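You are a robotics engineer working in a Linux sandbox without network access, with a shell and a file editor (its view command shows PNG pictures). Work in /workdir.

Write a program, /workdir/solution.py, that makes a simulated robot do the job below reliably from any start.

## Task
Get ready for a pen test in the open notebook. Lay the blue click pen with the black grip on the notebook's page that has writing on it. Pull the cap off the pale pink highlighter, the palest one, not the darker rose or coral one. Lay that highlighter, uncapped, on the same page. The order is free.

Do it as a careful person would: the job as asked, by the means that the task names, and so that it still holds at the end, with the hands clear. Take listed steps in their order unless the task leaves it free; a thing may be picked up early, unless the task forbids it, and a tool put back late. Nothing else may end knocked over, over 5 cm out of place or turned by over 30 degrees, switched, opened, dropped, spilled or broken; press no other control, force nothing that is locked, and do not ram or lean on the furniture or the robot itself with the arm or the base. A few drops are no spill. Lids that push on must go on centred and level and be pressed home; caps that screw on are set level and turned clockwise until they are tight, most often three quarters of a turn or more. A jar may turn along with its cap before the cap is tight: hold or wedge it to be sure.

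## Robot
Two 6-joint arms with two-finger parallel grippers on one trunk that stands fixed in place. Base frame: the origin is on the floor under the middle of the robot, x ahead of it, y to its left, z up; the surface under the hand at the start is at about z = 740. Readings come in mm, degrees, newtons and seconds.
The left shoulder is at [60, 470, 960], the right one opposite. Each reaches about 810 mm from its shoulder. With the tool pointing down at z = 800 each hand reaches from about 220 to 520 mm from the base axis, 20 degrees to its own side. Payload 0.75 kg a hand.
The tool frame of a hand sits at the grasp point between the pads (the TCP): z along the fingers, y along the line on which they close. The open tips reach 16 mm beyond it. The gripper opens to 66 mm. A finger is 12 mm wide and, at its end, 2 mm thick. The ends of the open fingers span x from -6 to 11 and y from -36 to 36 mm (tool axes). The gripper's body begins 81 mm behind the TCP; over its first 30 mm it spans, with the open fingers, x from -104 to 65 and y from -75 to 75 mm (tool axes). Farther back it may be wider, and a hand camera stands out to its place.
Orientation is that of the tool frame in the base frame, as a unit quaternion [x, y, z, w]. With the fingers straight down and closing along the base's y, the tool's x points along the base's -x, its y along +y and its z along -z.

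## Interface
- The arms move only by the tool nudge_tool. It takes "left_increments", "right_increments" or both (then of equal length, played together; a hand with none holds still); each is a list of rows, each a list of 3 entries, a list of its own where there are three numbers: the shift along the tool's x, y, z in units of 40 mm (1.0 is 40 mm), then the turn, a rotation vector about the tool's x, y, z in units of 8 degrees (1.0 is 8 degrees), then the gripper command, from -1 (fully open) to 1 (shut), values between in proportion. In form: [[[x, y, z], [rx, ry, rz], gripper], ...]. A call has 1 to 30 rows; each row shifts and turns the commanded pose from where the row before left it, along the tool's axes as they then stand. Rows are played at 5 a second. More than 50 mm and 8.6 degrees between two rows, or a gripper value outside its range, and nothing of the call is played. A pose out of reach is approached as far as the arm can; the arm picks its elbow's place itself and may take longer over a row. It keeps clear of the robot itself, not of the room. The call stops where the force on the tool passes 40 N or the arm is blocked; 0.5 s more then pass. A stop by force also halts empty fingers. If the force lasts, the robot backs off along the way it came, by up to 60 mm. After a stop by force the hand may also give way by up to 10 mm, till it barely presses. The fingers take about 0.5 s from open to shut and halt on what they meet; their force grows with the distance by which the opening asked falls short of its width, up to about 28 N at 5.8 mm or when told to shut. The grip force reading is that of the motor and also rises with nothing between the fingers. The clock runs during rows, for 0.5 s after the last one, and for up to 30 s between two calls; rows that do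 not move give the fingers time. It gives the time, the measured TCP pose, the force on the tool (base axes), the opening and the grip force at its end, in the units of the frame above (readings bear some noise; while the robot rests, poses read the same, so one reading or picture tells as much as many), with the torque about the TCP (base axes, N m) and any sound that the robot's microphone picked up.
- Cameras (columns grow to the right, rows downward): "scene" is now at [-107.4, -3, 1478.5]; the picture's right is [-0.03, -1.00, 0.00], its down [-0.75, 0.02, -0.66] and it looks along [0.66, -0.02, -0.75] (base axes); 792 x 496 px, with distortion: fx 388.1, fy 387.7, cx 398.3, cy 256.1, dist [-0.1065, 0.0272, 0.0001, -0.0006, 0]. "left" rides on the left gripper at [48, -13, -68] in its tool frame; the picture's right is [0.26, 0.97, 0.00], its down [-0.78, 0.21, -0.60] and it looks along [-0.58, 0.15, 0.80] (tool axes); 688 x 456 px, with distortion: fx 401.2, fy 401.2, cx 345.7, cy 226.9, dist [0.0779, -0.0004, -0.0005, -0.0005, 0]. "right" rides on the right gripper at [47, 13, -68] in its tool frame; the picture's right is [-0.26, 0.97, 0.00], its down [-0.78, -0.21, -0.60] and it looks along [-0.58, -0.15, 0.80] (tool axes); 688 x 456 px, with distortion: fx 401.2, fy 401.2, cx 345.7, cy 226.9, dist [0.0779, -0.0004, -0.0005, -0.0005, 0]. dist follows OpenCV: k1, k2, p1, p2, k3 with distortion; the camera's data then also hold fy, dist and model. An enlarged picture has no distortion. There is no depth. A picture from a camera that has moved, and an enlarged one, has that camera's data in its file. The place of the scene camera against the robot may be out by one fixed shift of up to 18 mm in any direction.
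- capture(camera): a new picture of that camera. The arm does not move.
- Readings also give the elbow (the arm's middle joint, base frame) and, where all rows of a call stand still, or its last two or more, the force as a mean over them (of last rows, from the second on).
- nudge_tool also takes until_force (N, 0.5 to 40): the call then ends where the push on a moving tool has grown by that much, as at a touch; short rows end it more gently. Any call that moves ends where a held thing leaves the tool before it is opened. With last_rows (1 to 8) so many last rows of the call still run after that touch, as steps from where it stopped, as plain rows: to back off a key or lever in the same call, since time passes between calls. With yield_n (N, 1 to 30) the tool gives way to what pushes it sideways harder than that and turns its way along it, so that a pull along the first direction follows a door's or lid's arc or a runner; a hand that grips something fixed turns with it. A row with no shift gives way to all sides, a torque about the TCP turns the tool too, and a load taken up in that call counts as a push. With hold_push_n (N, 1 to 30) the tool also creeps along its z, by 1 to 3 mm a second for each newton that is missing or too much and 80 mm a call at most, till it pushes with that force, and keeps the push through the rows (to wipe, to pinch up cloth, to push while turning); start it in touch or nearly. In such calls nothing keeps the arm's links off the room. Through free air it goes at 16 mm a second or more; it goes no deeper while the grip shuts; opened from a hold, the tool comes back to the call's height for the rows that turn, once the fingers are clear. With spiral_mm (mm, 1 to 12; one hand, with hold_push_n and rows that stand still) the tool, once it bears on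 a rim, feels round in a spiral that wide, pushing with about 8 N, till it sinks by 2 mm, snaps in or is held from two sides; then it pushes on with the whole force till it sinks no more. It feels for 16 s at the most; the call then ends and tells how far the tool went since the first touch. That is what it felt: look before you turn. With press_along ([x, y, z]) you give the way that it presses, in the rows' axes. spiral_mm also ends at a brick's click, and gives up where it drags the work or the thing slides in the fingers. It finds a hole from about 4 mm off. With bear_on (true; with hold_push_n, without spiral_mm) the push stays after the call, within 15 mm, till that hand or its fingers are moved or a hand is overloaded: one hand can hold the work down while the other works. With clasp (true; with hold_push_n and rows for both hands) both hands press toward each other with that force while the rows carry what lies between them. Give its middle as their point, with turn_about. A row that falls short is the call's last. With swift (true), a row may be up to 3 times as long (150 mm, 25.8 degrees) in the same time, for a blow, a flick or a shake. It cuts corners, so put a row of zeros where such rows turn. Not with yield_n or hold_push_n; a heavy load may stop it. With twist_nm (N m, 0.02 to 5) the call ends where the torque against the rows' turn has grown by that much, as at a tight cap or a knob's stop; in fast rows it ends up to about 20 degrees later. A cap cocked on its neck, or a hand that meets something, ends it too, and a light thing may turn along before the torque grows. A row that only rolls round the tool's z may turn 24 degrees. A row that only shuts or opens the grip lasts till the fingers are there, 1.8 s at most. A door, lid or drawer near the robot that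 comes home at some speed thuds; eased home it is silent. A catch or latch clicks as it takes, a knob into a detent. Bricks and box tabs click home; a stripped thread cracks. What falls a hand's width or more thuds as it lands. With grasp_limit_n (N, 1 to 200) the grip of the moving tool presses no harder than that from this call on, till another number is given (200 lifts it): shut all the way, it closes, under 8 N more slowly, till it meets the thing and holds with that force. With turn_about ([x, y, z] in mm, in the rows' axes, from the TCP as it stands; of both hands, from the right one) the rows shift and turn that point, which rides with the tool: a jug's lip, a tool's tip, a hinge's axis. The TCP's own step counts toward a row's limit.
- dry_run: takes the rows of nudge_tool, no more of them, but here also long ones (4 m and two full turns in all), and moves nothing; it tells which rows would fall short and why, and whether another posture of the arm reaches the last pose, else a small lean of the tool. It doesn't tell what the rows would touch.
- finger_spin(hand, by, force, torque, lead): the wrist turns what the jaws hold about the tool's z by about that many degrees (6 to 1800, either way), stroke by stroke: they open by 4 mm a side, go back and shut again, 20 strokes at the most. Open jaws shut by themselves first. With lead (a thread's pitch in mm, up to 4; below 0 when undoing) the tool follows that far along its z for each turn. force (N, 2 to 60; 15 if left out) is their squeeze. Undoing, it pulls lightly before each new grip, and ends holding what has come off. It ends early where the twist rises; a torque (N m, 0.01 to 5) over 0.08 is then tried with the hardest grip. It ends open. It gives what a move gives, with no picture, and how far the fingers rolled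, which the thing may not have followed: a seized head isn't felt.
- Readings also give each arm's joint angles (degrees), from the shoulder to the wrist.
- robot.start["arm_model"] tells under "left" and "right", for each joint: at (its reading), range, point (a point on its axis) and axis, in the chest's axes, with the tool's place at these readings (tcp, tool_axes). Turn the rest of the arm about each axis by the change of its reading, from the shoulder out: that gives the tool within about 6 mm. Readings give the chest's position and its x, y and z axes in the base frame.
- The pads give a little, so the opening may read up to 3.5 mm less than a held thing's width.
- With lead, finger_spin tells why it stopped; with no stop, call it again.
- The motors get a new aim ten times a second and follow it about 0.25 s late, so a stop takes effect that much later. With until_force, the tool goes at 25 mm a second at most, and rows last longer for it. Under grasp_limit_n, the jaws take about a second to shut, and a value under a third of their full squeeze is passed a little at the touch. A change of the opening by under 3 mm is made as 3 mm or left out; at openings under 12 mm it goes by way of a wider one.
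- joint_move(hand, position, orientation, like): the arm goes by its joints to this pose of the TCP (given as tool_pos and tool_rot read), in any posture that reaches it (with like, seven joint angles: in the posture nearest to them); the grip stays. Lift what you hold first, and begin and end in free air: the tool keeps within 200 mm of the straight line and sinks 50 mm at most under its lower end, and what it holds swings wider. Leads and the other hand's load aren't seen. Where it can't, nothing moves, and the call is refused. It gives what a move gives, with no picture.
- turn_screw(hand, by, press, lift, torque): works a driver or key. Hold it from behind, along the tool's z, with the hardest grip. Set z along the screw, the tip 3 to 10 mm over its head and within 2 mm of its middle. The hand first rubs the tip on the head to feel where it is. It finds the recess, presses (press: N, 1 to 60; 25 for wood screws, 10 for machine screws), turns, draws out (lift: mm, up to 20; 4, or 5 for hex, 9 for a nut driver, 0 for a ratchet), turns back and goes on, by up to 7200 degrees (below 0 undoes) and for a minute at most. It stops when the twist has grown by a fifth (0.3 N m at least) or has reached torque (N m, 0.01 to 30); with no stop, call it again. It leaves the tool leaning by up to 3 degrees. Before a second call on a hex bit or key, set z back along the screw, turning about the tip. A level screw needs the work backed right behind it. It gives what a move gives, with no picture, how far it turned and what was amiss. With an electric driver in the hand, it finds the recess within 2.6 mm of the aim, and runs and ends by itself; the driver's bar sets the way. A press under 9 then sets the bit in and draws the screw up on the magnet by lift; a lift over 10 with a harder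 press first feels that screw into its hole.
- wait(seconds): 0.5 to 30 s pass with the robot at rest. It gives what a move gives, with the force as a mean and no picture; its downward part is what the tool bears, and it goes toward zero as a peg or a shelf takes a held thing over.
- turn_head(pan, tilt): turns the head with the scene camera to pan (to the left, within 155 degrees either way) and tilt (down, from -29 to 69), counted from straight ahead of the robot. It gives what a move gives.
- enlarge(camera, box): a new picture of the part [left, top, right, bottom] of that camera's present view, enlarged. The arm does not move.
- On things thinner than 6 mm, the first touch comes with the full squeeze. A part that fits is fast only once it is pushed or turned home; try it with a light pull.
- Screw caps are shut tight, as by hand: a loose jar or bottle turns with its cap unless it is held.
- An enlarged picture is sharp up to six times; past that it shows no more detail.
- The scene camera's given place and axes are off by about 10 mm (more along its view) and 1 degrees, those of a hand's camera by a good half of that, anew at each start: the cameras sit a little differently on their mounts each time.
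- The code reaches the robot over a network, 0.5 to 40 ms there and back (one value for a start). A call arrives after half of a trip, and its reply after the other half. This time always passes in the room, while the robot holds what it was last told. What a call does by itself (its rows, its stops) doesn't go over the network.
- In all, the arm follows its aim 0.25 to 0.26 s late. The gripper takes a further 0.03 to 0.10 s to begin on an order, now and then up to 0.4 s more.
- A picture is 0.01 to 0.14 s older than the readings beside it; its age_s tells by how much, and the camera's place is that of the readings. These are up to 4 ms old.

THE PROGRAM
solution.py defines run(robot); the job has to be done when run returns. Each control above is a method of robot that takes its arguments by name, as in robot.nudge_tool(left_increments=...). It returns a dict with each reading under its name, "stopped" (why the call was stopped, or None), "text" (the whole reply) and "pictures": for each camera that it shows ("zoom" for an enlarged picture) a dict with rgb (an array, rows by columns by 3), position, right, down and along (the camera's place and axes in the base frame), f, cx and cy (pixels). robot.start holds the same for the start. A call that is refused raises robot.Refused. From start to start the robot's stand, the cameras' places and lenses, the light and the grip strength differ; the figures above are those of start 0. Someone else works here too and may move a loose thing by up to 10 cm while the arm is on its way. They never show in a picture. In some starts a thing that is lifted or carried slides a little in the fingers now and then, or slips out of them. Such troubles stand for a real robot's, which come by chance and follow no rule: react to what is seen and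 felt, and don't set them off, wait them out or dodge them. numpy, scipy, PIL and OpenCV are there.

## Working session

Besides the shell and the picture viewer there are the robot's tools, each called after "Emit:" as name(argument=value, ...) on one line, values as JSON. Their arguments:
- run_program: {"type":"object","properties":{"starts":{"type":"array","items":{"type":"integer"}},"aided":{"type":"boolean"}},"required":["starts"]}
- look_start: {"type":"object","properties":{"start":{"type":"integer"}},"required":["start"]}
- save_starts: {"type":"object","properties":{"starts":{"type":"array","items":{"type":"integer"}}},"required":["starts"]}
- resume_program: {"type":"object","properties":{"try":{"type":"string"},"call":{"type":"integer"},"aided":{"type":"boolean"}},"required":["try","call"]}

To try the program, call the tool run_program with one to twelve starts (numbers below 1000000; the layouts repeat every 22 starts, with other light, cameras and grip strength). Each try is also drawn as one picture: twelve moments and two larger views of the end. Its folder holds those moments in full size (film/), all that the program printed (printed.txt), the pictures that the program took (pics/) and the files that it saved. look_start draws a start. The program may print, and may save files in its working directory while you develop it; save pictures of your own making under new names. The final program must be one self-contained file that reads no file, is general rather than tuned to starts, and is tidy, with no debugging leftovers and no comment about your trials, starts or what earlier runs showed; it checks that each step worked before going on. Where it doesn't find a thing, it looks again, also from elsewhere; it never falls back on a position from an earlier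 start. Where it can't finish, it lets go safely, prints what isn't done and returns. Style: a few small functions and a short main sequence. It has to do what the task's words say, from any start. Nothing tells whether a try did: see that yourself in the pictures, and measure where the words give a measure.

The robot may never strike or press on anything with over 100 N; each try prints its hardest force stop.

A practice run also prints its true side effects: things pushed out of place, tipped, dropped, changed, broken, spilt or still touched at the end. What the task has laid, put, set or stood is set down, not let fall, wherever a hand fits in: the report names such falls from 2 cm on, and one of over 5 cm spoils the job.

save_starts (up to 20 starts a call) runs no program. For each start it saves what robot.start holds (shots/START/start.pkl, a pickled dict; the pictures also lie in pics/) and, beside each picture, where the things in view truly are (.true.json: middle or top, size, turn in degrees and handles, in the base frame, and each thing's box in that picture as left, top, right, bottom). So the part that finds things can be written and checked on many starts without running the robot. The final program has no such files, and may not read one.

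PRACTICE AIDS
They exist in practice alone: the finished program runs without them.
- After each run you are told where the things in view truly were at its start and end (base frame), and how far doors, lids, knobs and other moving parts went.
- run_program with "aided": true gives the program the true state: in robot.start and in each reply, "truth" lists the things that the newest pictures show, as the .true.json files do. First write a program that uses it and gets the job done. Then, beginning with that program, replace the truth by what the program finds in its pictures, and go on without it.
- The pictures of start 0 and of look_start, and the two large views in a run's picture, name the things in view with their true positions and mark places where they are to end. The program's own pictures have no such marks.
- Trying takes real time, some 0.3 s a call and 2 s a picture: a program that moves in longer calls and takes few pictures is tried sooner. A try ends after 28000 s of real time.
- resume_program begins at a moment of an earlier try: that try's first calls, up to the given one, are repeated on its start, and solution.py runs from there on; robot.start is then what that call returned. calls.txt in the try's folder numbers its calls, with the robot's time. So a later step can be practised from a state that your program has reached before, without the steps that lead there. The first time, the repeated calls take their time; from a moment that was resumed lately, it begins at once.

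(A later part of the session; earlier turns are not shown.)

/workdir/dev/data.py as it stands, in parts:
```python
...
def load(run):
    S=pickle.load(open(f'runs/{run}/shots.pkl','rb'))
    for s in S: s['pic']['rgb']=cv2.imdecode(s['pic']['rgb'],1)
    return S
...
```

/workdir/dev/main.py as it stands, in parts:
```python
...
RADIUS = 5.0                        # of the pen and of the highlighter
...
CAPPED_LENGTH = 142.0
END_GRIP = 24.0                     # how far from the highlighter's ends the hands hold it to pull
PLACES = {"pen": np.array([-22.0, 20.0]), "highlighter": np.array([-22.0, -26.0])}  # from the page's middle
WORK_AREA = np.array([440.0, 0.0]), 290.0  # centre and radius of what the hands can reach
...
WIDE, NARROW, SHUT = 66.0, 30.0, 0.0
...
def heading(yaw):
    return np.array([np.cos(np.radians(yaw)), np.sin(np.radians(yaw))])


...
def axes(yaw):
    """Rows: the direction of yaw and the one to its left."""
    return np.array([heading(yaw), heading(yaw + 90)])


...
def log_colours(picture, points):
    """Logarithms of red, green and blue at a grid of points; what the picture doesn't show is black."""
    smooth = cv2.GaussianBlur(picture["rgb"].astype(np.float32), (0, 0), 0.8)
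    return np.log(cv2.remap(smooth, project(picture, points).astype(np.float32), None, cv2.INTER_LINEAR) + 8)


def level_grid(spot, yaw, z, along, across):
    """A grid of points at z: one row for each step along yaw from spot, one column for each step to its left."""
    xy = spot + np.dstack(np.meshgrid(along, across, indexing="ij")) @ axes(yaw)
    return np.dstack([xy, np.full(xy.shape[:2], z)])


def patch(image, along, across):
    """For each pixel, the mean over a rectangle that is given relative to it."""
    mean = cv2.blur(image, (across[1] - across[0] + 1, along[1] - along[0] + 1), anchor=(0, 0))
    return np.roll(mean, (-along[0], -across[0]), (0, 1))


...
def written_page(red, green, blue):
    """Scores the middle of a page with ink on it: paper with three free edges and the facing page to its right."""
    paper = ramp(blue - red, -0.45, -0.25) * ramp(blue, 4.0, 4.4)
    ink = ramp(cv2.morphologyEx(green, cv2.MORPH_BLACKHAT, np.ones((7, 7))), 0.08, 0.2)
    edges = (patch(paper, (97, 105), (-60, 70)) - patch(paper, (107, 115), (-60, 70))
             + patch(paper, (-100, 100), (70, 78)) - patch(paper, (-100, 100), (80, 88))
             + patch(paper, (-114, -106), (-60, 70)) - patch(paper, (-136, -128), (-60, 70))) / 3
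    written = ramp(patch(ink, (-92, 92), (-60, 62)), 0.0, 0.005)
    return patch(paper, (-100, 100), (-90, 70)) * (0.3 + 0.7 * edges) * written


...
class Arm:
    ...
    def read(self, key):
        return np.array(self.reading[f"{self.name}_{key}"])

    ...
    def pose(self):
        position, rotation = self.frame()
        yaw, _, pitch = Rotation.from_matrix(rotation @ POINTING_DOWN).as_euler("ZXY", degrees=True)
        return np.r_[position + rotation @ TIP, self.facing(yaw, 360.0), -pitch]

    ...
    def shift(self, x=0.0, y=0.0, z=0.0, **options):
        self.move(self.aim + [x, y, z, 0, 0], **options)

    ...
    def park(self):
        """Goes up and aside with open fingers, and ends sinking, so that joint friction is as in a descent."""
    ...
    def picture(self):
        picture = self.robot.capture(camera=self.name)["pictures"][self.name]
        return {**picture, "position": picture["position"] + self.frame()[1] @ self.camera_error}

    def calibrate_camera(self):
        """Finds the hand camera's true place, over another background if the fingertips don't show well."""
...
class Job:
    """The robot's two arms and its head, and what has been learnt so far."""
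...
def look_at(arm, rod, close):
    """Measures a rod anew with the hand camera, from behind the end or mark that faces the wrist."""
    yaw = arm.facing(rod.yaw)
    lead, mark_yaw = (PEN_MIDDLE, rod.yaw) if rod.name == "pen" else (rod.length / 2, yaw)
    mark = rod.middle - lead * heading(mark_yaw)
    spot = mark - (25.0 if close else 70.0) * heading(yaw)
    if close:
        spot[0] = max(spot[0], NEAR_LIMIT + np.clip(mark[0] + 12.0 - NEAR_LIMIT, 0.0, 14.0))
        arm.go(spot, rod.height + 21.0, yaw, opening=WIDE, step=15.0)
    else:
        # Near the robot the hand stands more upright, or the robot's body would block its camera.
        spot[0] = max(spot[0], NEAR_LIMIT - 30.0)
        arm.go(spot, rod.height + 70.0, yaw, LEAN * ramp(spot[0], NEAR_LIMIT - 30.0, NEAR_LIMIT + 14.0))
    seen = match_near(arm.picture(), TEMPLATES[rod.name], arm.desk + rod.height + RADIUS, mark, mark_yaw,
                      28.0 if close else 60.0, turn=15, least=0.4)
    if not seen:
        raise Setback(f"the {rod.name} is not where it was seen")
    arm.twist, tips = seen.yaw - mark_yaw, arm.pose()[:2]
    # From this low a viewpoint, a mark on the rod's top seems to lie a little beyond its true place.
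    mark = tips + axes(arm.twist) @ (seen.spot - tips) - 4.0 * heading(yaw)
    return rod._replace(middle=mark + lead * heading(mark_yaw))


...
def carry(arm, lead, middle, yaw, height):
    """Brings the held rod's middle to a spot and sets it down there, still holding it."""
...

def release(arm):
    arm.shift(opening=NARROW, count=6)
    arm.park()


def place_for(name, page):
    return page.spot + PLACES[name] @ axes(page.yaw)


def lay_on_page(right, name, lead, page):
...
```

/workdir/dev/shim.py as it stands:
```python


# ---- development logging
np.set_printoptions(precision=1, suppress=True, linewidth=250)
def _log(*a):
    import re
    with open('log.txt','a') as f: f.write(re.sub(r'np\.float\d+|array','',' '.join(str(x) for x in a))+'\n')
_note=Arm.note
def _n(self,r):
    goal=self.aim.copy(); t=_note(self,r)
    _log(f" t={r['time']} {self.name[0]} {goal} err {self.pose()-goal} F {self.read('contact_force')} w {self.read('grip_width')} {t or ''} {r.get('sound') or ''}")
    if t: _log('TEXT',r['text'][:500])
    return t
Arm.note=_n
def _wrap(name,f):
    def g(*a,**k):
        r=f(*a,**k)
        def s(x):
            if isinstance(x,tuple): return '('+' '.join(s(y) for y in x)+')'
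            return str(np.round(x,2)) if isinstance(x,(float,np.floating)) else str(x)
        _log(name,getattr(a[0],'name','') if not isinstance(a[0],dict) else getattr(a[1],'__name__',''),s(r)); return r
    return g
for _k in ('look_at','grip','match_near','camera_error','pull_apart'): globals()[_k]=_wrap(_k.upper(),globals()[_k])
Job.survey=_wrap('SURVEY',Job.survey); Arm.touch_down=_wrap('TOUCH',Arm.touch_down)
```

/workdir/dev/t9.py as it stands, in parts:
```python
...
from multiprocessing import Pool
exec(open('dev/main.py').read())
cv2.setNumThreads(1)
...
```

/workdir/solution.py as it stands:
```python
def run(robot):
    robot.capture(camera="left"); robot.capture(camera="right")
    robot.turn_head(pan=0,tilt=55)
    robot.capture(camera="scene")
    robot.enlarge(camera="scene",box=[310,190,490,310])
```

View /workdir/dev/o1.png

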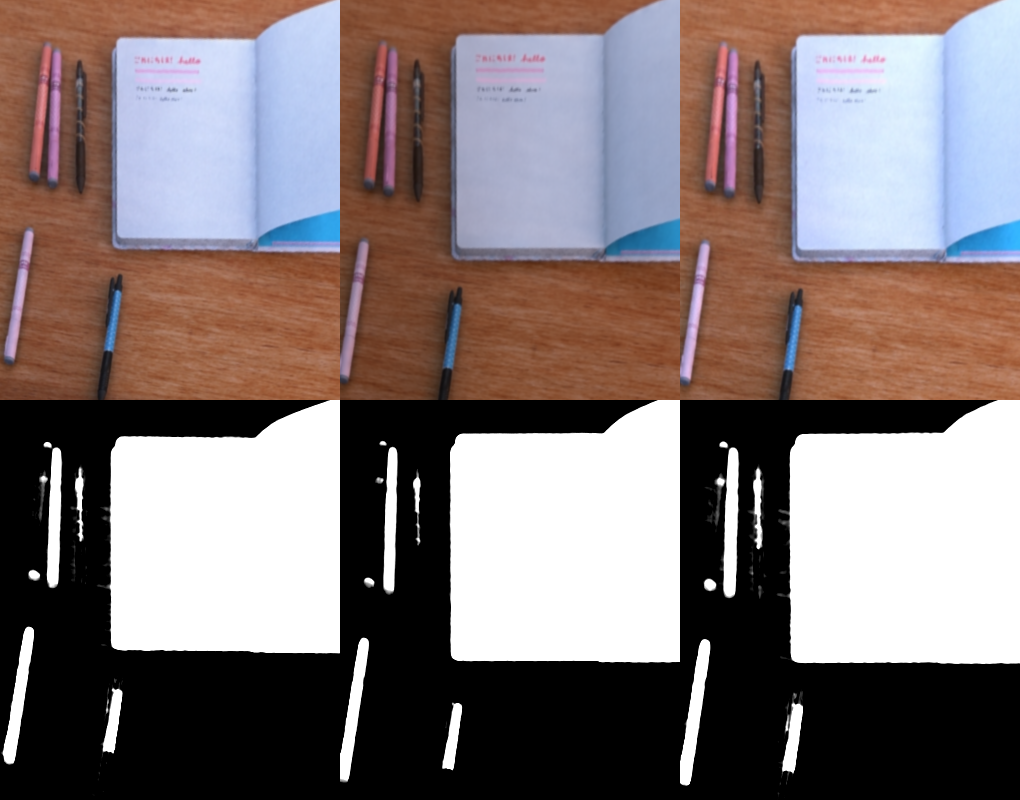

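```bash
cd /workdir && python3 - <<'E'
s=open('dev/main.py').read()
def rep(a,b,n=1):
    global s
    assert s.count(a)==n,(a,s.count(a))
    s=s.replace(a,b)
rep("patch(paper, (-114, -106), (-60, 70)) - patch(paper, (-136, -128), (-60, 70))","patch(paper, (-104, -96), (-60, 70)) - patch(paper, (-142, -134), (-60, 70))")
rep("END_GRIP = 24.0 ","END_GRIP = 20.0 ")
rep("PLACES = {",'''MARK_HEIGHT = {"pen": 7.5, "highlighter": 1.0}  # a low camera sees the pen's top, and the foot of the other's end
PLACES = {''')
rep("TEMPLATES[rod.name], arm.desk + rod.height + RADIUS, mark, mark_yaw,\n                      28.0 if close else 60.0, turn=15, least=0.4)",
    "TEMPLATES[rod.name], arm.desk + rod.height + MARK_HEIGHT[rod.name],\n                      mark, mark_yaw, 28.0 if close else 60.0, turn=15, least=0.4)")
rep('''    # From this low a viewpoint, a mark on the rod's top seems to lie a little beyond its true place.
    mark = tips + axes(arm.twist) @ (seen.spot - tips) - 4.0 * heading(yaw)
    return rod._replace(middle=mark + lead * heading(mark_yaw))
''','''    return rod._replace(middle=tips + axes(arm.twist) @ (seen.spot - tips) + lead * heading(mark_yaw))
''')
rep('''def release(arm):
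    arm.shift(opening=NARROW, count=6)
    arm.park()
''','''def release(arm):
    """Lets go; the fingertips are first raised just clear, or they would drag the notebook as they open."""
    resting = arm.pose()[2]
    for _ in range(10):
        if arm.pose()[2] < resting + 0.8:
            arm.shift(z=2.5)
    arm.shift(opening=NARROW, count=6)
    arm.park()
''')
open('dev/main.py','w').write(s)
E
cat > dev/harness.py <<'E'


# ---- development harness: rearranges things first, and emulates slips and stale surveys
_grip=grip
def grip(arm,rod,lead):
    r=_grip(arm,rod,lead)
    if rod.name=='highlighter':
        p=arm.picture(); yaw=arm.pose()[3]
        v=log_colours(p,level_grid(arm.pose()[:2],yaw,arm.pose()[2]+5,np.arange(30,-45,-.25),np.arange(20,-20,-.25)))
        _grip.n=getattr(_grip,'n',0)+1
        cv2.imwrite(f'grip{_grip.n}_{arm.name}.png',np.uint8(np.clip(np.exp(v)-8,0,255))[...,::-1])
    return r
class Proxy:
    def __init__(s,robot): s.r=robot; s.start=robot.start; s.drop=None
    def __getattr__(s,k): return getattr(s.r,k)
    def nudge_tool(s,**k):
        if s.drop: s.drop(k)
        s.start=s.r.nudge_tool(**k); return s.start
def rearrange(px,moves):
    job=Job(px)
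    for arm in job.arms: arm.park(); arm.calibrate_camera()
    for name,hand,d,yaw in moves:
        rod=getattr(job.survey(),name); arm=getattr(job,hand)
        r,lead=grip(arm,look_at(arm,rod,False),0.)
        carry(arm,lead,r.middle+d,yaw,0.); release(arm)
    _log('REARRANGED ')
def dropper(px,which):
    """which: {n-th long holding move: (hand, share of rows after which the fingers open)}"""
    n=[0]
    def drop(k):
        for h in('left','right'):
            rows=k.get(h+'_increments')
            if rows and len(rows)>=5 and rows[0][2]==1 and 5<px.start[h+'_grip_width']<15:
                n[0]+=1
                if n[0] in which:
                    i=int(which[n[0]]*(len(rows)-4))
                    for row in rows[i:i+3]: row[2]=0.3
                    _log('DROP ',n[0],h)
    px.drop=drop
def stale(offsets):
    sv=Job.survey; n=[0]
    def survey(s):
        d=sv(s); n[0]+=1
        if n[0] in offsets:
            name,off,dy=offsets[n[0]]; r=getattr(d,name); d=d._replace(**{name:r._replace(middle=r.middle+off,yaw=r.yaw+dy)}); _log('STALE ',name)
        return d
    Job.survey=survey
_run=run
def run(robot):
    px=Proxy(robot); key=round(float(robot.start['left_tool_pos'][0]),1); plan=PLANS.get(key,{})
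    _log('PLAN ',key,plan)
    if 'moves' in plan: rearrange(px,plan['moves'])
    if 'drops' in plan: dropper(px,plan['drops'])
    if 'stale' in plan: stale(plan['stale'])
    _run(px)
E
python3 - <<'E'
import pickle
for s in range(15,40):
    st=pickle.load(open(f'/workdir/shots/{s}/start.pkl','rb'))
    import json,glob
    d=json.load(open(sorted(glob.glob(f'/workdir/shots/{s}/pics/*scene*.true.json'))[0]))
    items=d if isinstance(d,list) else d['things']
    c=[t['centre'][:2] for t in items if t['name']=='blue wave pen']
    print(s,round(float(st['left_tool_pos'][0]),1),c,end=' | ')
E
```

```text
15 407.6 [[314.0, -49.0]] | 16 383.6 [[315.0, 1.0]] | 17 424.2 [[315.0, 1.0]] | 18 447.5 [[315.0, 1.0]] | 19 369.6 [[315.0, 1.0]] | 20 375.6 [[315.0, 1.0]] | 21 478.7 [[315.0, 1.0]] | 22 371.3 [[365.0, 1.0]] | 23 398.5 [[314.0, -49.0]] | 24 328.2 [[315.0, 1.0]] | 25 382.6 [[365.0, 1.0]] | 26 381.0 [[315.0, -49.0]] | 27 378.4 [[315.0, 1.0]] | 28 327.9 [[365.0, 1.0]] | 29 327.7 [[314.0, -49.0]] | 30 394.7 [[315.0, 1.0]] | 31 335.8 [[314.0, -49.0]] | 32 383.2 [[315.0, 1.0]] | 33 392.5 [[314.0, -49.0]] | 34 428.7 [[315.0, 1.0]] | 35 384.3 [[314.0, -49.0]] | 36 380.1 [[315.0, 1.0]] | 37 387.3 [[314.0, -49.0]] | 38 380.9 [[315.0, 1.0]] | 39 427.9 [[315.0, 1.0]] | 
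```

```bash
cd /workdir && cat > dev/plans.py <<'E'
PLANS={371.3:{'moves':[('highlighter','left',(-30,90),-50.),('pen','left',(-15,70),-30.)]},
398.5:{'moves':[('highlighter','right',(-10,30),90.)]},
328.2:{'drops':{2:.5,6:.5}},
382.6:{'drops':{8:0.}},
381.0:{'drops':{11:.85}},
378.4:{'drops':{2:.9}},
327.9:{'stale':{1:('pen',(60,-70),25),3:('highlighter',(-30,80),-20)}},
327.7:{'stale':{1:('pen',(25,25),10),3:('highlighter',(30,-30),12)}}}
E
cat dev/main.py dev/shim.py dev/harness.py dev/plans.py > solution.py; python3 -c "import solution"
```

```text
(no output)
```

Emit:
run_program(starts=[22,23,24,25,26,27,28,29])

```text
start 22: the program crashed; ended at 17 s after 17 calls; force stops 0; side effects: none; picture: runs/014_start22/film.png
truly, at the start (base frame, mm): blue wave pen middle [365.0, 1.0, 745.0], turned -90.0 degrees; notebook's left page top [554.0, -50.0, 753.0], turned -81.0 degrees; pale pink highlighter middle [408.0, 100.0, 745.0], turned -90.0 degrees; pale pink highlighter cap middle [351.0, 100.0, 745.0], turned -90.0 degrees; red felt pen cap middle [577.0, -386.0, 861.0], turned 78.0 degrees; brown felt pen cap middle [588.0, -377.0, 861.0], turned -12.0 degrees; raised right page middle [605.0, -177.0, 786.0], its own corners [[493.0, -133.0, 753.0], [514.0, -258.0, 802.0], [716.0, -227.0, 802.0], [698.0, -101.0, 753.0]], 96% lying open; coral felt pen cap middle [545.0, 105.0, 746.0], turned -87.0 degrees; blue wave pen clip middle [409.0, 6.0, 747.0], turned to -0.0 degrees (shut 0.0, open 12.0); rose highlighter cap middle [541.0, 86.0, 746.0], turned -83.0 degrees; blue wave pen button middle [434.0, 0.0, 744.0], slid to -0.0 (shut 0.0, open 5.0); white postcard middle [550.0, 300.0, 740.0], turned -84.0 degrees;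 blue felt pen cap middle [568.0, -436.0, 861.0], turned 79.0 degrees; clear gel pen button middle [597.0, -425.0, 870.0], slid to -0.0 (shut 0.0, open 5.0); notebook cover middle [606.0, -193.0, 742.0], turned to 180.0 degrees (shut 0.0, open 180.0); grey felt pen cap middle [568.0, -450.0, 861.0], turned 167.0 degrees
truly, at the end (base frame, mm): blue wave pen middle [365.0, 1.0, 745.0], turned -90.0 degrees; notebook's left page top [554.0, -50.0, 753.0], turned -81.0 degrees; pale pink highlighter middle [408.0, 100.0, 745.0], turned -90.0 degrees; pale pink highlighter cap middle [351.0, 100.0, 745.0], turned -90.0 degrees; blue wave pen clip middle [409.0, 6.0, 747.0], turned to -0.0 degrees (shut 0.0, open 12.0); blue wave pen button middle [434.0, 0.0, 744.0], slid to -0.0 (shut 0.0, open 5.0); brown gel pen tip middle [521.0, 54.0, 746.0], slid to -0.0 (shut 0.0, open 4.0); rose highlighter cap middle [541.0, 86.0, 746.0], turned -83.0 degrees; coral felt pen cap middle [545.0, 105.0, 746.0], turned -87.0 degrees; brown gel pen middle [580.0, 63.0, 745.0], turned -81.0 degrees; red felt pen cap middle [577.0, -386.0, 861.0], turned 78.0 degrees; rose highlighter middle [597.0, 93.0, 745.0], turned -83.0 degrees; brown felt pen cap middle [588.0, -377.0, 861.0], turned -12.0 degrees; coral felt pen middle [601.0, 108.0, 745.0], turned -87.0 degrees; blue felt pen cap middle [568.0, -436.0, 861.0], turned 79.0 degrees; brown gel pen clip middle [616.0, 65.0, 748.0], turned to -0.0 degrees (shut 0.0, open 12.0)
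truly, parts that move: blue wave pen clip turns from 0 (shut) to 12 (open) degrees: -0 at the start, -0 to -0 on the way, -0 at the end; blue wave pen button slides from 0 (shut) to 5 (open) mm: -0 at the start, -0 to -0 on the way, -0 at the end; clear gel pen button slides from 0 (shut) to 5 (open) mm: -0 at the start, -0 to -0 on the way, -0 at the end; notebook cover turns from 0 (shut) to 180 (open) degrees: 180 at the start, 180 to 180 on the way, 180 at the end; brown gel pen tip slides from 0 (shut) to 4 (open) mm: -0 at the start, -0 to -0 on the way, -0 at the end; brown gel pen clip turns from 0 (shut) to 12 (open) degrees: -0 at the start, -0 to -0 on the way, -0 at the end
Traceback (most recent call last):
  File "solution.py", line 678, in run
    if 'moves' in plan: rearrange(px,plan['moves'])
                        ~~~~~~~~~^^^^^^^^^^^^^^^^^^
  File "solution.py", line 650, in rearrange
    r,lead=grip(arm,look_at(arm,rod,False),0.)
           ~~~~^^^^^^^^^^^^^^^^^^^^^^^^^^^^^^^
  File "solution.py", line 632, in grip
    r=_grip(arm,rod,lead)
  File "solution.py", line 619, in g
    r=f(*a,**k)
  File "solution.py", line 429, in grip
    expected, rod = arm.desk, straddle(arm, rod, lead)
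                              ~~~~~~~~^^^^^^^^^^^^^^^^
  File "solution.py", line 415, in straddle
    guess, rod = rod, look_at(arm, rod, close=True)
                      ~~~~~~~^^^^^^^^^^^^^^^^^^^^^^
  File "solution.py", line 619, in g
    r=f(*a,**k)
  File "solution.py", line 407, in look_at
    raise Setback(f"the {rod.name} is not where it was seen")
<run_path>.Setback: the highlighter is not where it was seen

start 23: the program crashed; ended at 17 s after 15 calls; force stops 0; side effects: none; picture: runs/014_start23/film.png
truly, at the start (base frame, mm): blue wave pen middle [314.0, -49.0, 745.0], turned -90.0 degrees; notebook's left page top [504.0, -100.0, 753.0], turned -81.0 degrees; pale pink highlighter middle [358.0, 50.0, 745.0], turned -90.0 degrees; coral felt pen cap middle [495.0, 55.0, 746.0], turned -87.0 degrees; rose highlighter cap middle [491.0, 36.0, 746.0], turned -83.0 degrees; pale pink highlighter cap middle [301.0, 50.0, 745.0], turned -90.0 degrees; white postcard middle [500.0, 250.0, 740.0], turned -84.0 degrees; blue wave pen clip middle [359.0, -43.0, 747.0], turned to -0.0 degrees (shut 0.0, open 12.0); brown gel pen middle [530.0, 13.0, 745.0], turned -81.0 degrees; coral felt pen middle [551.0, 58.0, 745.0], turned -87.0 degrees; rose highlighter middle [547.0, 43.0, 745.0], turned -83.0 degrees; blue wave pen button middle [384.0, -50.0, 744.0], slid to -0.0 (shut 0.0, open 5.0); raised right page middle [555.0, -227.0, 786.0], its own corners [[443.0, -183.0, 753.0], [464.0, -308.0, 802.0], [666.0, -277.0, 802.0], [648.0, -151.0, 753.0]], 96% lying open; brown gel pen button middle [599.0, 25.0, 744.0], slid to -0.0 (shut 0.0, open 5.0); eraser middle [640.0, 160.0, 746.0], turned -20.0 degrees; brown felt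 pen cap middle [538.0, -427.0, 861.0], turned -12.0 degrees
truly, at the end (base frame, mm): blue wave pen middle [314.0, -49.0, 745.0], turned -90.0 degrees; notebook's left page top [504.0, -100.0, 753.0], turned -81.0 degrees; pale pink highlighter middle [358.0, 50.0, 745.0], turned -90.0 degrees; pale pink highlighter cap middle [301.0, 50.0, 745.0], turned -90.0 degrees; blue wave pen clip middle [359.0, -43.0, 747.0], turned to -0.0 degrees (shut 0.0, open 12.0); blue wave pen button middle [384.0, -50.0, 744.0], slid to -0.0 (shut 0.0, open 5.0); brown gel pen tip middle [471.0, 4.0, 746.0], slid to -0.0 (shut 0.0, open 4.0); rose highlighter cap middle [491.0, 36.0, 746.0], turned -83.0 degrees; coral felt pen cap middle [495.0, 55.0, 746.0], turned -87.0 degrees; brown gel pen middle [530.0, 13.0, 745.0], turned -81.0 degrees; white postcard middle [500.0, 250.0, 740.0], turned -84.0 degrees; rose highlighter middle [547.0, 43.0, 745.0], turned -83.0 degrees; coral felt pen middle [551.0, 58.0, 745.0], turned -87.0 degrees; pink postcard middle [490.0, 430.0, 740.0], turned -95.0 degrees; brown gel pen clip middle [566.0, 15.0, 748.0], turned to -0.0 degrees (shut 0.0, open 12.0); blossom notebook middle [534.0, -96.0, 747.0], turned -81.0 degrees
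truly, parts that move: blue wave pen clip turns from 0 (shut) to 12 (open) degrees: -0 at the start, -0 to -0 on the way, -0 at the end; blue wave pen button slides from 0 (shut) to 5 (open) mm: -0 at the start, -0 to -0 on the way, -0 at the end; brown gel pen button slides from 0 (shut) to 5 (open) mm: -0 at the start, -0 to -0 on the way, -0 at the end; notebook cover turns from 0 (shut) to 180 (open) degrees: 180 at the start, 180 to 180 on the way, 180 at the end; brown gel pen tip slides from 0 (shut) to 4 (open) mm: -0 at the start, -0 to -0 on the way, -0 at the end; brown gel pen clip turns from 0 (shut) to 12 (open) degrees: -0 at the start, -0 to -0 on the way, -0 at the end
Traceback (most recent call last):
  File "solution.py", line 678, in run
    if 'moves' in plan: rearrange(px,plan['moves'])
                        ~~~~~~~~~^^^^^^^^^^^^^^^^^^
  File "solution.py", line 650, in rearrange
    r,lead=grip(arm,look_at(arm,rod,False),0.)
           ~~~~^^^^^^^^^^^^^^^^^^^^^^^^^^^^^^^
  File "solution.py", line 632, in grip
    r=_grip(arm,rod,lead)
  File "solution.py", line 619, in g
    r=f(*a,**k)
  File "solution.py", line 429, in grip
    expected, rod = arm.desk, straddle(arm, rod, lead)
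                              ~~~~~~~~^^^^^^^^^^^^^^^^
  File "solution.py", line 415, in straddle
    guess, rod = rod, look_at(arm, rod, close=True)
                      ~~~~~~~^^^^^^^^^^^^^^^^^^^^^^
  File "solution.py", line 619, in g
    r=f(*a,**k)
  File "solution.py", line 407, in look_at
    raise Setback(f"the {rod.name} is not where it was seen")
<run_path>.Setback: the highlighter is not where it was seen

start 24: the program ran to its end; ended at 271 s after 256 calls; force stops 0; side effects: none; picture: runs/014_start24/film.png
truly, at the start (base frame, mm): blue wave pen middle [315.0, 1.0, 745.0], turned -90.0 degrees; notebook's left page top [504.0, -50.0, 753.0], turned -81.0 degrees; pale pink highlighter middle [358.0, 100.0, 745.0], turned -90.0 degrees; pale pink highlighter cap middle [301.0, 100.0, 745.0], turned -90.0 degrees; blue wave pen clip middle [359.0, 7.0, 747.0], turned to -0.0 degrees (shut 0.0, open 12.0); blue wave pen button middle [384.0, 0.0, 744.0], slid to -0.0 (shut 0.0, open 5.0); coral felt pen cap middle [495.0, 105.0, 746.0], turned -87.0 degrees; rose highlighter cap middle [491.0, 86.0, 746.0], turned -83.0 degrees; brown gel pen tip middle [471.0, 54.0, 746.0], slid to -0.0 (shut 0.0, open 4.0); raised right page middle [555.0, -177.0, 786.0], its own corners [[443.0, -133.0, 753.0], [464.0, -258.0, 802.0], [666.0, -227.0, 802.0], [648.0, -101.0, 753.0]], 96% lying open; brown gel pen middle [530.0, 63.0, 745.0], turned -81.0 degrees; rose highlighter middle [547.0, 93.0, 745.0], turned -83.0 degrees; coral felt pen middle [551.0, 108.0, 745.0], turned -87.0 degrees; white postcard middle [500.0, 300.0, 740.0], turned -84.0 degrees; blossom notebook middle [534.0, -46.0, 747.0], turned -81.0 degrees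; brown gel pen clip middle [566.0, 65.0, 748.0], turned to -0.0 degrees (shut 0.0, open 12.0)
truly, at the end (base frame, mm): blue wave pen middle [502.0, -28.0, 758.0], turned -80.0 degrees; notebook's left page top [504.0, -50.0, 753.0], turned -81.0 degrees; pale pink highlighter middle [514.0, -83.0, 759.0], turned 91.0 degrees; white postcard middle [500.0, 300.0, 740.0], turned -84.0 degrees; pale pink highlighter cap middle [337.0, 80.0, 745.0], turned 175.0 degrees; blossom pen pouch middle [530.0, -410.0, 800.0]; raised right page middle [555.0, -177.0, 785.0], its own corners [[442.0, -132.0, 753.0], [464.0, -259.0, 800.0], [666.0, -227.0, 800.0], [648.0, -101.0, 753.0]], 96% lying open; coral felt pen cap middle [495.0, 105.0, 746.0], turned -87.0 degrees; pink postcard middle [490.0, 480.0, 740.0], turned -95.0 degrees; notebook cover middle [556.0, -193.0, 742.0], turned to 180.0 degrees (shut 0.0, open 180.0); rose highlighter cap middle [491.0, 86.0, 746.0], turned -83.0 degrees; brown gel pen tip middle [471.0, 54.0, 746.0], slid to -0.0 (shut 0.0, open 4.0); coral felt pen middle [551.0, 108.0, 745.0], turned -87.0 degrees; rose highlighter middle [547.0, 93.0, 745.0], turned -83.0 degrees; brown gel pen middle [530.0, 63.0, 745.0], turned -81.0 degrees; coaster middle [490.0, -570.0, 743.0], turned -90.0 degrees
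truly, parts that move: blue wave pen clip turns from 0 (shut) to 12 (open) degrees: -0 at the start, -0 to -0 on the way, -0 at the end; blue wave pen button slides from 0 (shut) to 5 (open) mm: -0 at the start, -0 to -0 on the way, -0 at the end; brown gel pen tip slides from 0 (shut) to 4 (open) mm: -0 at the start, -0 to -0 on the way, -0 at the end; brown gel pen clip turns from 0 (shut) to 12 (open) degrees: -0 at the start, -0 to -0 on the way, -0 at the end; pink gel pen button slides from 0 (shut) to 5 (open) mm: -0 at the start, -0 to -0 on the way, -0 at the end; lilac propelling pencil button slides from 0 (shut) to 5 (open) mm: -0 at the start, -0 to -0 on the way, -0 at the end; black ballpoint pen button slides from 0 (shut) to 5 (open) mm: -0 at the start, -0 to -0 on the way, -0 at the end; clear gel pen button slides from 0 (shut) to 5 (open) mm: -0 at the start, -0 to -0 on the way, -0 at the end
lay the pen on the page: right hand: it lost what it held
uncap the highlighter and lay it on the page: left hand: it lost what it held
Done.

start 25: the program ran to its end; ended at 196 s after 176 calls; force stops 0; side effects: none; picture: runs/014_start25/film.png
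truly, at the start (base frame, mm): blue wave pen middle [365.0, 1.0, 745.0], turned -90.0 degrees; notebook's left page top [554.0, -50.0, 753.0], turned -81.0 degrees; pale pink highlighter middle [408.0, 100.0, 745.0], turned -90.0 degrees; blue wave pen clip middle [409.0, 6.0, 747.0], turned to -0.0 degrees (shut 0.0, open 12.0); blue wave pen button middle [434.0, 0.0, 744.0], slid to -0.0 (shut 0.0, open 5.0); pale pink highlighter cap middle [351.0, 100.0, 745.0], turned -90.0 degrees; raised right page middle [605.0, -177.0, 786.0], its own corners [[493.0, -133.0, 753.0], [514.0, -258.0, 802.0], [716.0, -227.0, 802.0], [698.0, -101.0, 753.0]], 96% lying open; blossom notebook middle [584.0, -46.0, 747.0], turned -81.0 degrees; coral felt pen cap middle [545.0, 105.0, 746.0], turned -87.0 degrees; rose highlighter cap middle [541.0, 86.0, 746.0], turned -83.0 degrees; brown gel pen tip middle [521.0, 54.0, 746.0], slid to -0.0 (shut 0.0, open 4.0); notebook cover middle [606.0, -193.0, 742.0], turned to 180.0 degrees (shut 0.0, open 180.0); white postcard middle [550.0, 300.0, 740.0], turned -84.0 degrees; brown gel pen middle [580.0, 63.0, 745.0], turned -81.0 degrees; brown felt pen cap middle [588.0, -377.0, 861.0], turned -12.0 degrees; red felt pen cap middle [577.0, -386.0, 861.0], turned 78.0 degrees
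truly, at the end (base frame, mm): blue wave pen middle [559.0, -31.0, 758.0], turned -83.0 degrees; notebook's left page top [554.0, -50.0, 753.0], turned -81.0 degrees; pale pink highlighter middle [408.0, 100.0, 745.0], turned -90.0 degrees; pale pink highlighter cap middle [351.0, 100.0, 745.0], turned -90.0 degrees; white postcard middle [550.0, 300.0, 740.0], turned -84.0 degrees; red felt pen cap middle [577.0, -386.0, 861.0], turned 78.0 degrees; brown felt pen cap middle [588.0, -377.0, 861.0], turned -12.0 degrees; blue felt pen cap middle [568.0, -436.0, 861.0], turned 79.0 degrees; blossom pen pouch middle [580.0, -410.0, 800.0]; clear gel pen button middle [597.0, -425.0, 870.0], slid to -0.0 (shut 0.0, open 5.0); white and orange pen middle [593.0, -418.0, 804.0], turned 106.0 degrees; black ballpoint pen middle [588.0, -429.0, 805.0], turned 89.0 degrees; coral felt pen cap middle [545.0, 105.0, 746.0], turned -87.0 degrees; raised right page middle [605.0, -177.0, 786.0], its own corners [[493.0, -133.0, 753.0], [514.0, -259.0, 801.0], [716.0, -227.0, 801.0], [698.0, -101.0, 753.0]], 96% lying open; pink postcard middle [540.0, 480.0, 740.0], turned -95.0 degrees; rose highlighter cap middle [541.0, 86.0, 746.0], turned -83.0 degrees
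truly, parts that move: blue wave pen clip turns from 0 (shut) to 12 (open) degrees: -0 at the start, -0 to -0 on the way, -0 at the end; blue wave pen button slides from 0 (shut) to 5 (open) mm: -0 at the start, -0 to -0 on the way, -0 at the end; brown gel pen tip slides from 0 (shut) to 4 (open) mm: -0 at the start, -0 to -0 on the way, -0 at the end; notebook cover turns from 0 (shut) to 180 (open) degrees: 180 at the start, 180 to 180 on the way, 180 at the end; clear gel pen button slides from 0 (shut) to 5 (open) mm: -0 at the start, -0 to -0 on the way, -0 at the end; brown gel pen clip turns from 0 (shut) to 12 (open) degrees: -0 at the start, -0 to -0 on the way, -0 at the end; brown gel pen button slides from 0 (shut) to 5 (open) mm: -0 at the start, -0 to -0 on the way, -0 at the end
uncap the highlighter and lay it on the page: the highlighter is not where it was seen
uncap the highlighter and lay it on the page: the highlighter is not where it was seen
uncap the highlighter and lay it on the page: the highlighter is not where it was seen
uncap the highlighter and lay it on the page: the highlighter is not where it was seen
uncap the highlighter and lay it on the page: the highlighter is not where it was seen
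uncap the highlighter and lay it on the page: the highlighter is not where it was seen
Not done: uncap the highlighter and lay it on the page

start 26: the program ran to its end; ended at 439 s after 433 calls; force stops 0; side effects: none; picture: runs/014_start26/film.png
truly, at the start (base frame, mm): blue wave pen middle [315.0, -49.0, 745.0], turned -90.0 degrees; notebook's left page top [504.0, -100.0, 753.0], turned -81.0 degrees; pale pink highlighter middle [357.0, 50.0, 745.0], turned -90.0 degrees; pale pink highlighter cap middle [301.0, 50.0, 745.0], turned -90.0 degrees; white postcard middle [500.0, 250.0, 740.0], turned -84.0 degrees; coral felt pen cap middle [495.0, 55.0, 746.0], turned -87.0 degrees; raised right page middle [555.0, -227.0, 786.0], its own corners [[443.0, -183.0, 753.0], [464.0, -308.0, 802.0], [666.0, -276.0, 802.0], [648.0, -151.0, 753.0]], 96% lying open; rose highlighter cap middle [491.0, 36.0, 746.0], turned -83.0 degrees; brown felt pen cap middle [538.0, -427.0, 861.0], turned -12.0 degrees; red felt pen cap middle [527.0, -436.0, 861.0], turned 78.0 degrees; coral felt pen middle [551.0, 58.0, 745.0], turned -87.0 degrees; rose highlighter middle [547.0, 43.0, 745.0], turned -83.0 degrees; blue wave pen clip middle [359.0, -43.0, 747.0], turned to -0.0 degrees (shut 0.0, open 12.0); brown gel pen middle [530.0, 13.0, 745.0], turned -81.0 degrees; notebook cover middle [556.0, -243.0, 742.0], turned to 180.0 degrees (shut 0.0, open 180.0); blue felt pen cap middle [518.0, -486.0, 861.0], turned 79.0 degrees
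truly, at the end (base frame, mm): blue wave pen middle [513.0, -78.0, 758.0], turned 99.0 degrees; notebook's left page top [503.0, -100.0, 753.0], turned -81.0 degrees; pale pink highlighter middle [510.0, -136.0, 759.0], turned 102.0 degrees; pale pink highlighter cap middle [334.0, 93.0, 745.0], turned 174.0 degrees; white postcard middle [500.0, 250.0, 740.0], turned -84.0 degrees; pink postcard middle [490.0, 430.0, 740.0], turned -95.0 degrees; raised right page middle [554.0, -228.0, 785.0], its own corners [[442.0, -183.0, 753.0], [464.0, -309.0, 799.0], [666.0, -278.0, 799.0], [648.0, -151.0, 753.0]], 96% lying open; blue wave pen button middle [445.0, -88.0, 758.0], slid to -0.0 (shut 0.0, open 5.0); blue wave pen clip middle [470.0, -91.0, 757.0], turned to -0.0 degrees (shut 0.0, open 12.0); notebook cover middle [555.0, -243.0, 742.0], turned to 180.0 degrees (shut 0.0, open 180.0); blossom pen pouch middle [530.0, -460.0, 800.0]; coral felt pen cap middle [497.0, 79.0, 745.0], turned 95.0 degrees; blossom notebook middle [533.0, -96.0, 747.0], turned -81.0 degrees; lilac puffy sticker middle [465.0, 558.0, 741.0], turned -90.0 degrees; coral felt pen middle [553.0, 84.0, 745.0], turned 95.0 degrees; rose highlighter cap middle [486.0, 14.0, 745.0], turned 97.0 degrees
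truly, parts that move: blue wave pen clip turns from 0 (shut) to 12 (open) degrees: -0 at the start, -0 to -0 on the way, -0 at the end; notebook cover turns from 0 (shut) to 180 (open) degrees: 180 at the start, 180 to 180 on the way, 180 at the end; blue wave pen button slides from 0 (shut) to 5 (open) mm: -0 at the start, -0 to -0 on the way, -0 at the end; brown gel pen tip slides from 0 (shut) to 4 (open) mm: -0 at the start, -0 to -0 on the way, -0 at the end; brown gel pen clip turns from 0 (shut) to 12 (open) degrees: -0 at the start, -0 to -0 on the way, -0 at the end; brown gel pen button slides from 0 (shut) to 5 (open) mm: -0 at the start, -0 to -0 on the way, -0 at the end
uncap the highlighter and lay it on the page: right hand: it lost what it held
lay the pen on the page: right hand: it lost what it held
lay the pen on the page: the right hand missed the pen
Done.

start 27: the program ran to its end; ended at 262 s after 274 calls; force stops 0; side effects: none; picture: runs/014_start27/film.png
truly, at the start (base frame, mm): blue wave pen middle [315.0, 1.0, 745.0], turned -90.0 degrees; notebook's left page top [504.0, -50.0, 753.0], turned -81.0 degrees; pale pink highlighter middle [357.0, 100.0, 745.0], turned -90.0 degrees; pale pink highlighter cap middle [301.0, 100.0, 745.0], turned -90.0 degrees; coral felt pen cap middle [495.0, 105.0, 746.0], turned -87.0 degrees; rose highlighter cap middle [491.0, 86.0, 746.0], turned -83.0 degrees; brown gel pen tip middle [471.0, 54.0, 746.0], slid to -0.0 (shut 0.0, open 4.0); blue wave pen clip middle [359.0, 7.0, 747.0], turned to -0.0 degrees (shut 0.0, open 12.0); blue wave pen button middle [384.0, 0.0, 744.0], slid to -0.0 (shut 0.0, open 5.0); white postcard middle [500.0, 300.0, 740.0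], turned -84.0 degrees; brown gel pen middle [530.0, 63.0, 745.0], turned -81.0 degrees; coral felt pen middle [551.0, 108.0, 745.0], turned -87.0 degrees; rose highlighter middle [547.0, 93.0, 745.0], turned -83.0 degrees; brown gel pen clip middle [566.0, 65.0, 748.0], turned to -0.0 degrees (shut 0.0, open 12.0); raised right page middle [555.0, -177.0, 786.0], its own corners [[443.0, -133.0, 753.0], [464.0, -258.0, 802.0], [666.0, -226.0, 802.0], [648.0, -101.0, 753.0]], 96% lying open; brown gel pen button middle [599.0, 75.0, 744.0], slid to -0.0 (shut 0.0, open 5.0)
truly, at the end (base frame, mm): blue wave pen middle [495.0, -35.0, 758.0], turned -89.0 degrees; notebook's left page top [504.0, -45.0, 753.0], turned -83.0 degrees; pale pink highlighter middle [505.0, -77.0, 759.0], turned 99.0 degrees; white postcard middle [500.0, 300.0, 740.0], turned -84.0 degrees; pale pink highlighter cap middle [335.0, 77.0, 745.0], turned 177.0 degrees; blossom pen pouch middle [530.0, -410.0, 800.0]; raised right page middle [552.0, -174.0, 785.0], its own corners [[441.0, -126.0, 753.0], [460.0, -253.0, 799.0], [662.0, -227.0, 799.0], [647.0, -99.0, 753.0]], 96% lying open; coral felt pen cap middle [495.0, 105.0, 746.0], turned -87.0 degrees; pink postcard middle [490.0, 480.0, 740.0], turned -95.0 degrees; rose highlighter cap middle [491.0, 86.0, 746.0], turned -83.0 degrees; notebook cover middle [553.0, -189.0, 742.0], turned to 180.0 degrees (shut 0.0, open 180.0); brown gel pen tip middle [471.0, 54.0, 746.0], slid to -0.0 (shut 0.0, open 4.0); coral felt pen middle [551.0, 108.0, 745.0], turned -87.0 degrees; rose highlighter middle [547.0, 93.0, 745.0], turned -83.0 degrees; brown gel pen middle [530.0, 63.0, 745.0], turned -81.0 degrees; coaster middle [490.0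, -570.0, 743.0], turned -90.0 degrees
truly, parts that move: brown gel pen tip slides from 0 (shut) to 4 (open) mm: -0 at the start, -0 to -0 on the way, -0 at the end; blue wave pen clip turns from 0 (shut) to 12 (open) degrees: -0 at the start, -0 to -0 on the way, -0 at the end; blue wave pen button slides from 0 (shut) to 5 (open) mm: -0 at the start, -0 to -0 on the way, -0 at the end; brown gel pen clip turns from 0 (shut) to 12 (open) degrees: -0 at the start, -0 to -0 on the way, -0 at the end; brown gel pen button slides from 0 (shut) to 5 (open) mm: -0 at the start, -0 to -0 on the way, -0 at the end; notebook cover turns from 0 (shut) to 180 (open) degrees: 180 at the start, 180 to 180 on the way, 180 at the end; pink gel pen button slides from 0 (shut) to 5 (open) mm: -0 at the start, -0 to -0 on the way, -0 at the end; lilac propelling pencil clip turns from 0 (shut) to 12 (open) degrees: -0 at the start, -0 to -0 on the way, -0 at the end
lay the pen on the page: right hand: it lost what it held
Done.

start 28: the program ran to its end; ended at 297 s after 291 calls; force stops 0; side effects: none; picture: runs/014_start28/film.png
truly, at the start (base frame, mm): blue wave pen middle [365.0, 1.0, 745.0], turned -90.0 degrees; notebook's left page top [554.0, -50.0, 753.0], turned -81.0 degrees; pale pink highlighter middle [408.0, 100.0, 745.0], turned -90.0 degrees; pale pink highlighter cap middle [351.0, 100.0, 745.0], turned -90.0 degrees; blue wave pen clip middle [409.0, 6.0, 747.0], turned to -0.0 degrees (shut 0.0, open 12.0); blue wave pen button middle [434.0, 0.0, 744.0], slid to -0.0 (shut 0.0, open 5.0); raised right page middle [605.0, -177.0, 786.0], its own corners [[493.0, -133.0, 753.0], [514.0, -258.0, 802.0], [716.0, -227.0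, 802.0], [698.0, -101.0, 753.0]], 96% lying open; notebook cover middle [606.0, -193.0, 742.0], turned to 180.0 degrees (shut 0.0, open 180.0); red felt pen cap middle [577.0, -386.0, 861.0], turned 78.0 degrees; brown felt pen cap middle [588.0, -377.0, 861.0], turned -12.0 degrees; blossom notebook middle [584.0, -46.0, 747.0], turned -81.0 degrees; pink gel pen button middle [559.0, -422.0, 872.0], slid to -0.0 (shut 0.0, open 5.0); lilac propelling pencil clip middle [556.0, -424.0, 847.0], turned to -0.0 degrees (shut 0.0, open 12.0); lilac propelling pencil button middle [560.0, -431.0, 874.0], slid to -0.0 (shut 0.0, open 5.0); brown gel pen tip middle [521.0, 54.0, 746.0], slid to -0.0 (shut 0.0, open 4.0); pink gel pen middle [565.0, -411.0, 805.0], turned -115.0 degrees
truly, at the end (base frame, mm): blue wave pen middle [546.0, -35.0, 758.0], turned -84.0 degrees; notebook's left page top [554.0, -47.0, 753.0], turned -82.0 degrees; pale pink highlighter middle [542.0, -86.0, 759.0], turned 93.0 degrees; pale pink highlighter cap middle [332.0, 103.0, 745.0], turned 180.0 degrees; white postcard middle [550.0, 300.0, 740.0], turned -84.0 degrees; brown felt pen cap middle [588.0, -377.0, 861.0], turned -12.0 degrees; blossom pen pouch middle [580.0, -410.0, 800.0]; coral felt pen cap middle [545.0, 105.0, 746.0], turned -87.0 degrees; raised right page middle [603.0, -175.0, 785.0], its own corners [[492.0, -129.0, 753.0], [512.0, -255.0, 800.0], [714.0, -226.0, 800.0], [698.0, -99.0, 753.0]], 96% lying open; pink postcard middle [540.0, 480.0, 740.0], turned -95.0 degrees; rose highlighter cap middle [541.0, 86.0, 746.0], turned -83.0 degrees; notebook cover middle [604.0, -190.0, 742.0], turned to 180.0 degrees (shut 0.0, open 180.0); brown gel pen tip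 middle [521.0, 54.0, 746.0], slid to -0.0 (shut 0.0, open 4.0); coral felt pen middle [601.0, 108.0, 745.0], turned -87.0 degrees; brown gel pen middle [580.0, 63.0, 745.0], turned -81.0 degrees; rose highlighter middle [597.0, 93.0, 745.0], turned -83.0 degrees
truly, parts that move: blue wave pen clip turns from 0 (shut) to 12 (open) degrees: -0 at the start, -0 to -0 on the way, -0 at the end; blue wave pen button slides from 0 (shut) to 5 (open) mm: -0 at the start, -0 to -0 on the way, -0 at the end; notebook cover turns from 0 (shut) to 180 (open) degrees: 180 at the start, 180 to 180 on the way, 180 at the end; pink gel pen button slides from 0 (shut) to 5 (open) mm: -0 at the start, -0 to -0 on the way, -0 at the end; lilac propelling pencil clip turns from 0 (shut) to 12 (open) degrees: -0 at the start, -0 to -0 on the way, -0 at the end; lilac propelling pencil button slides from 0 (shut) to 5 (open) mm: -0 at the start, -0 to -0 on the way, -0 at the end; brown gel pen tip slides from 0 (shut) to 4 (open) mm: -0 at the start, -0 to -0 on the way, -0 at the end; brown gel pen clip turns from 0 (shut) to 12 (open) degrees: -0 at the start, -0 to -0 on the way, -0 at the end
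lay the pen on the page: the pen is not where it was seen
lay the pen on the page: the pen is not where it was seen
uncap the highlighter and lay it on the page: the highlighter is not where it was seen
uncap the highlighter and lay it on the page: the highlighter is not where it was seen
Done.

start 29: the program ran to its end; ended at 189 s after 162 calls; force stops 0; side effects: none; picture: runs/014_start29/film.png
truly, at the start (base frame, mm): blue wave pen middle [314.0, -49.0, 745.0], turned -90.0 degrees; notebook's left page top [504.0, -100.0, 753.0], turned -81.0 degrees; pale pink highlighter middle [358.0, 50.0, 745.0], turned -90.0 degrees; pale pink highlighter cap middle [301.0, 50.0, 745.0], turned -90.0 degrees; blue wave pen clip middle [359.0, -43.0, 747.0], turned to -0.0 degrees (shut 0.0, open 12.0); blue wave pen button middle [384.0, -50.0, 744.0], slid to -0.0 (shut 0.0, open 5.0); coral felt pen cap middle [495.0, 55.0, 746.0], turned -87.0 degrees; rose highlighter cap middle [491.0, 36.0, 746.0], turned -83.0 degrees; brown gel pen tip middle [471.0, 4.0, 746.0], slid to -0.0 (shut 0.0, open 4.0); raised right page middle [555.0, -227.0, 786.0], its own corners [[443.0, -183.0, 753.0], [464.0, -308.0, 802.0], [666.0, -277.0, 802.0], [648.0, -151.0, 753.0]], 96% lying open; white postcard middle [500.0, 250.0, 740.0], turned -84.0 degrees; blossom notebook middle [534.0, -96.0, 747.0], turned -81.0 degrees; brown gel pen middle [530.0, 13.0, 745.0], turned -81.0 degrees; coral felt pen middle [551.0, 58.0, 745.0], turned -87.0 degrees; rose highlighter middle [547.0, 43.0, 745.0], turned -83.0 degrees; brown gel pen clip middle [566.0, 15.0, 748.0], turned to -0.0 degrees (shut 0.0, open 12.0)
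truly, at the end (base frame, mm): blue wave pen middle [490.0, -80.0, 758.0], turned -81.0 degrees; notebook's left page top [504.0, -100.0, 753.0], turned -81.0 degrees; pale pink highlighter middle [358.0, 50.0, 745.0], turned -90.0 degrees; white postcard middle [500.0, 250.0, 740.0], turned -84.0 degrees; pink postcard middle [490.0, 430.0, 740.0], turned -95.0 degrees; raised right page middle [555.0, -227.0, 786.0], its own corners [[443.0, -183.0, 753.0], [464.0, -308.0, 801.0], [666.0, -277.0, 801.0], [648.0, -151.0, 753.0]], 96% lying open; pale pink highlighter cap middle [301.0, 50.0, 745.0], turned -90.0 degrees; notebook cover middle [556.0, -243.0, 742.0], turned to 180.0 degrees (shut 0.0, open 180.0); blossom pen pouch middle [530.0, -460.0, 800.0]; blossom notebook middle [534.0, -96.0, 747.0], turned -81.0 degrees; coral felt pen cap middle [495.0, 55.0, 746.0], turned -87.0 degrees; rose highlighter cap middle [491.0, 36.0, 746.0], turned -83.0 degrees; blue wave pen clip middle [533.0, -67.0, 757.0], turned to -0.0 degrees (shut 0.0, open 12.0); lilac puffy sticker middle [465.0, 558.0, 741.0], turned -90.0 degrees; blue wave pen button middle [559.0, -71.0, 758.0], slid to -0.0 (shut 0.0, open 5.0); brown gel pen tip middle [471.0, 4.0, 746.0], slid to -0.0 (shut 0.0, open 4.0)
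truly, parts that move: blue wave pen clip turns from 0 (shut) to 12 (open) degrees: -0 at the start, -0 to -0 on the way, -0 at the end; blue wave pen button slides from 0 (shut) to 5 (open) mm: -0 at the start, -0 to -0 on the way, -0 at the end; brown gel pen tip slides from 0 (shut) to 4 (open) mm: -0 at the start, -0 to -0 on the way, -0 at the end; brown gel pen clip turns from 0 (shut) to 12 (open) degrees: -0 at the start, -0 to -0 on the way, -0 at the end; notebook cover turns from 0 (shut) to 180 (open) degrees: 180 at the start, 180 to 180 on the way, 180 at the end; clear gel pen button slides from 0 (shut) to 5 (open) mm: -0 at the start, -0 to -0 on the way, -0 at the end; brown gel pen button slides from 0 (shut) to 5 (open) mm: -0 at the start, -0 to -0 on the way, -0 at the end
uncap the highlighter and lay it on the page: the highlighter is not where it was seen
uncap the highlighter and lay it on the page: the highlighter is not where it was seen
uncap the highlighter and lay it on the page: the highlighter is not where it was seen
uncap the highlighter and lay it on the page: the highlighter is not where it was seen
uncap the highlighter and lay it on the page: the highlighter is not where it was seen
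uncap the highlighter and lay it on the page: the highlighter is not where it was seen
Not done: uncap the highlighter and lay it on the page
```

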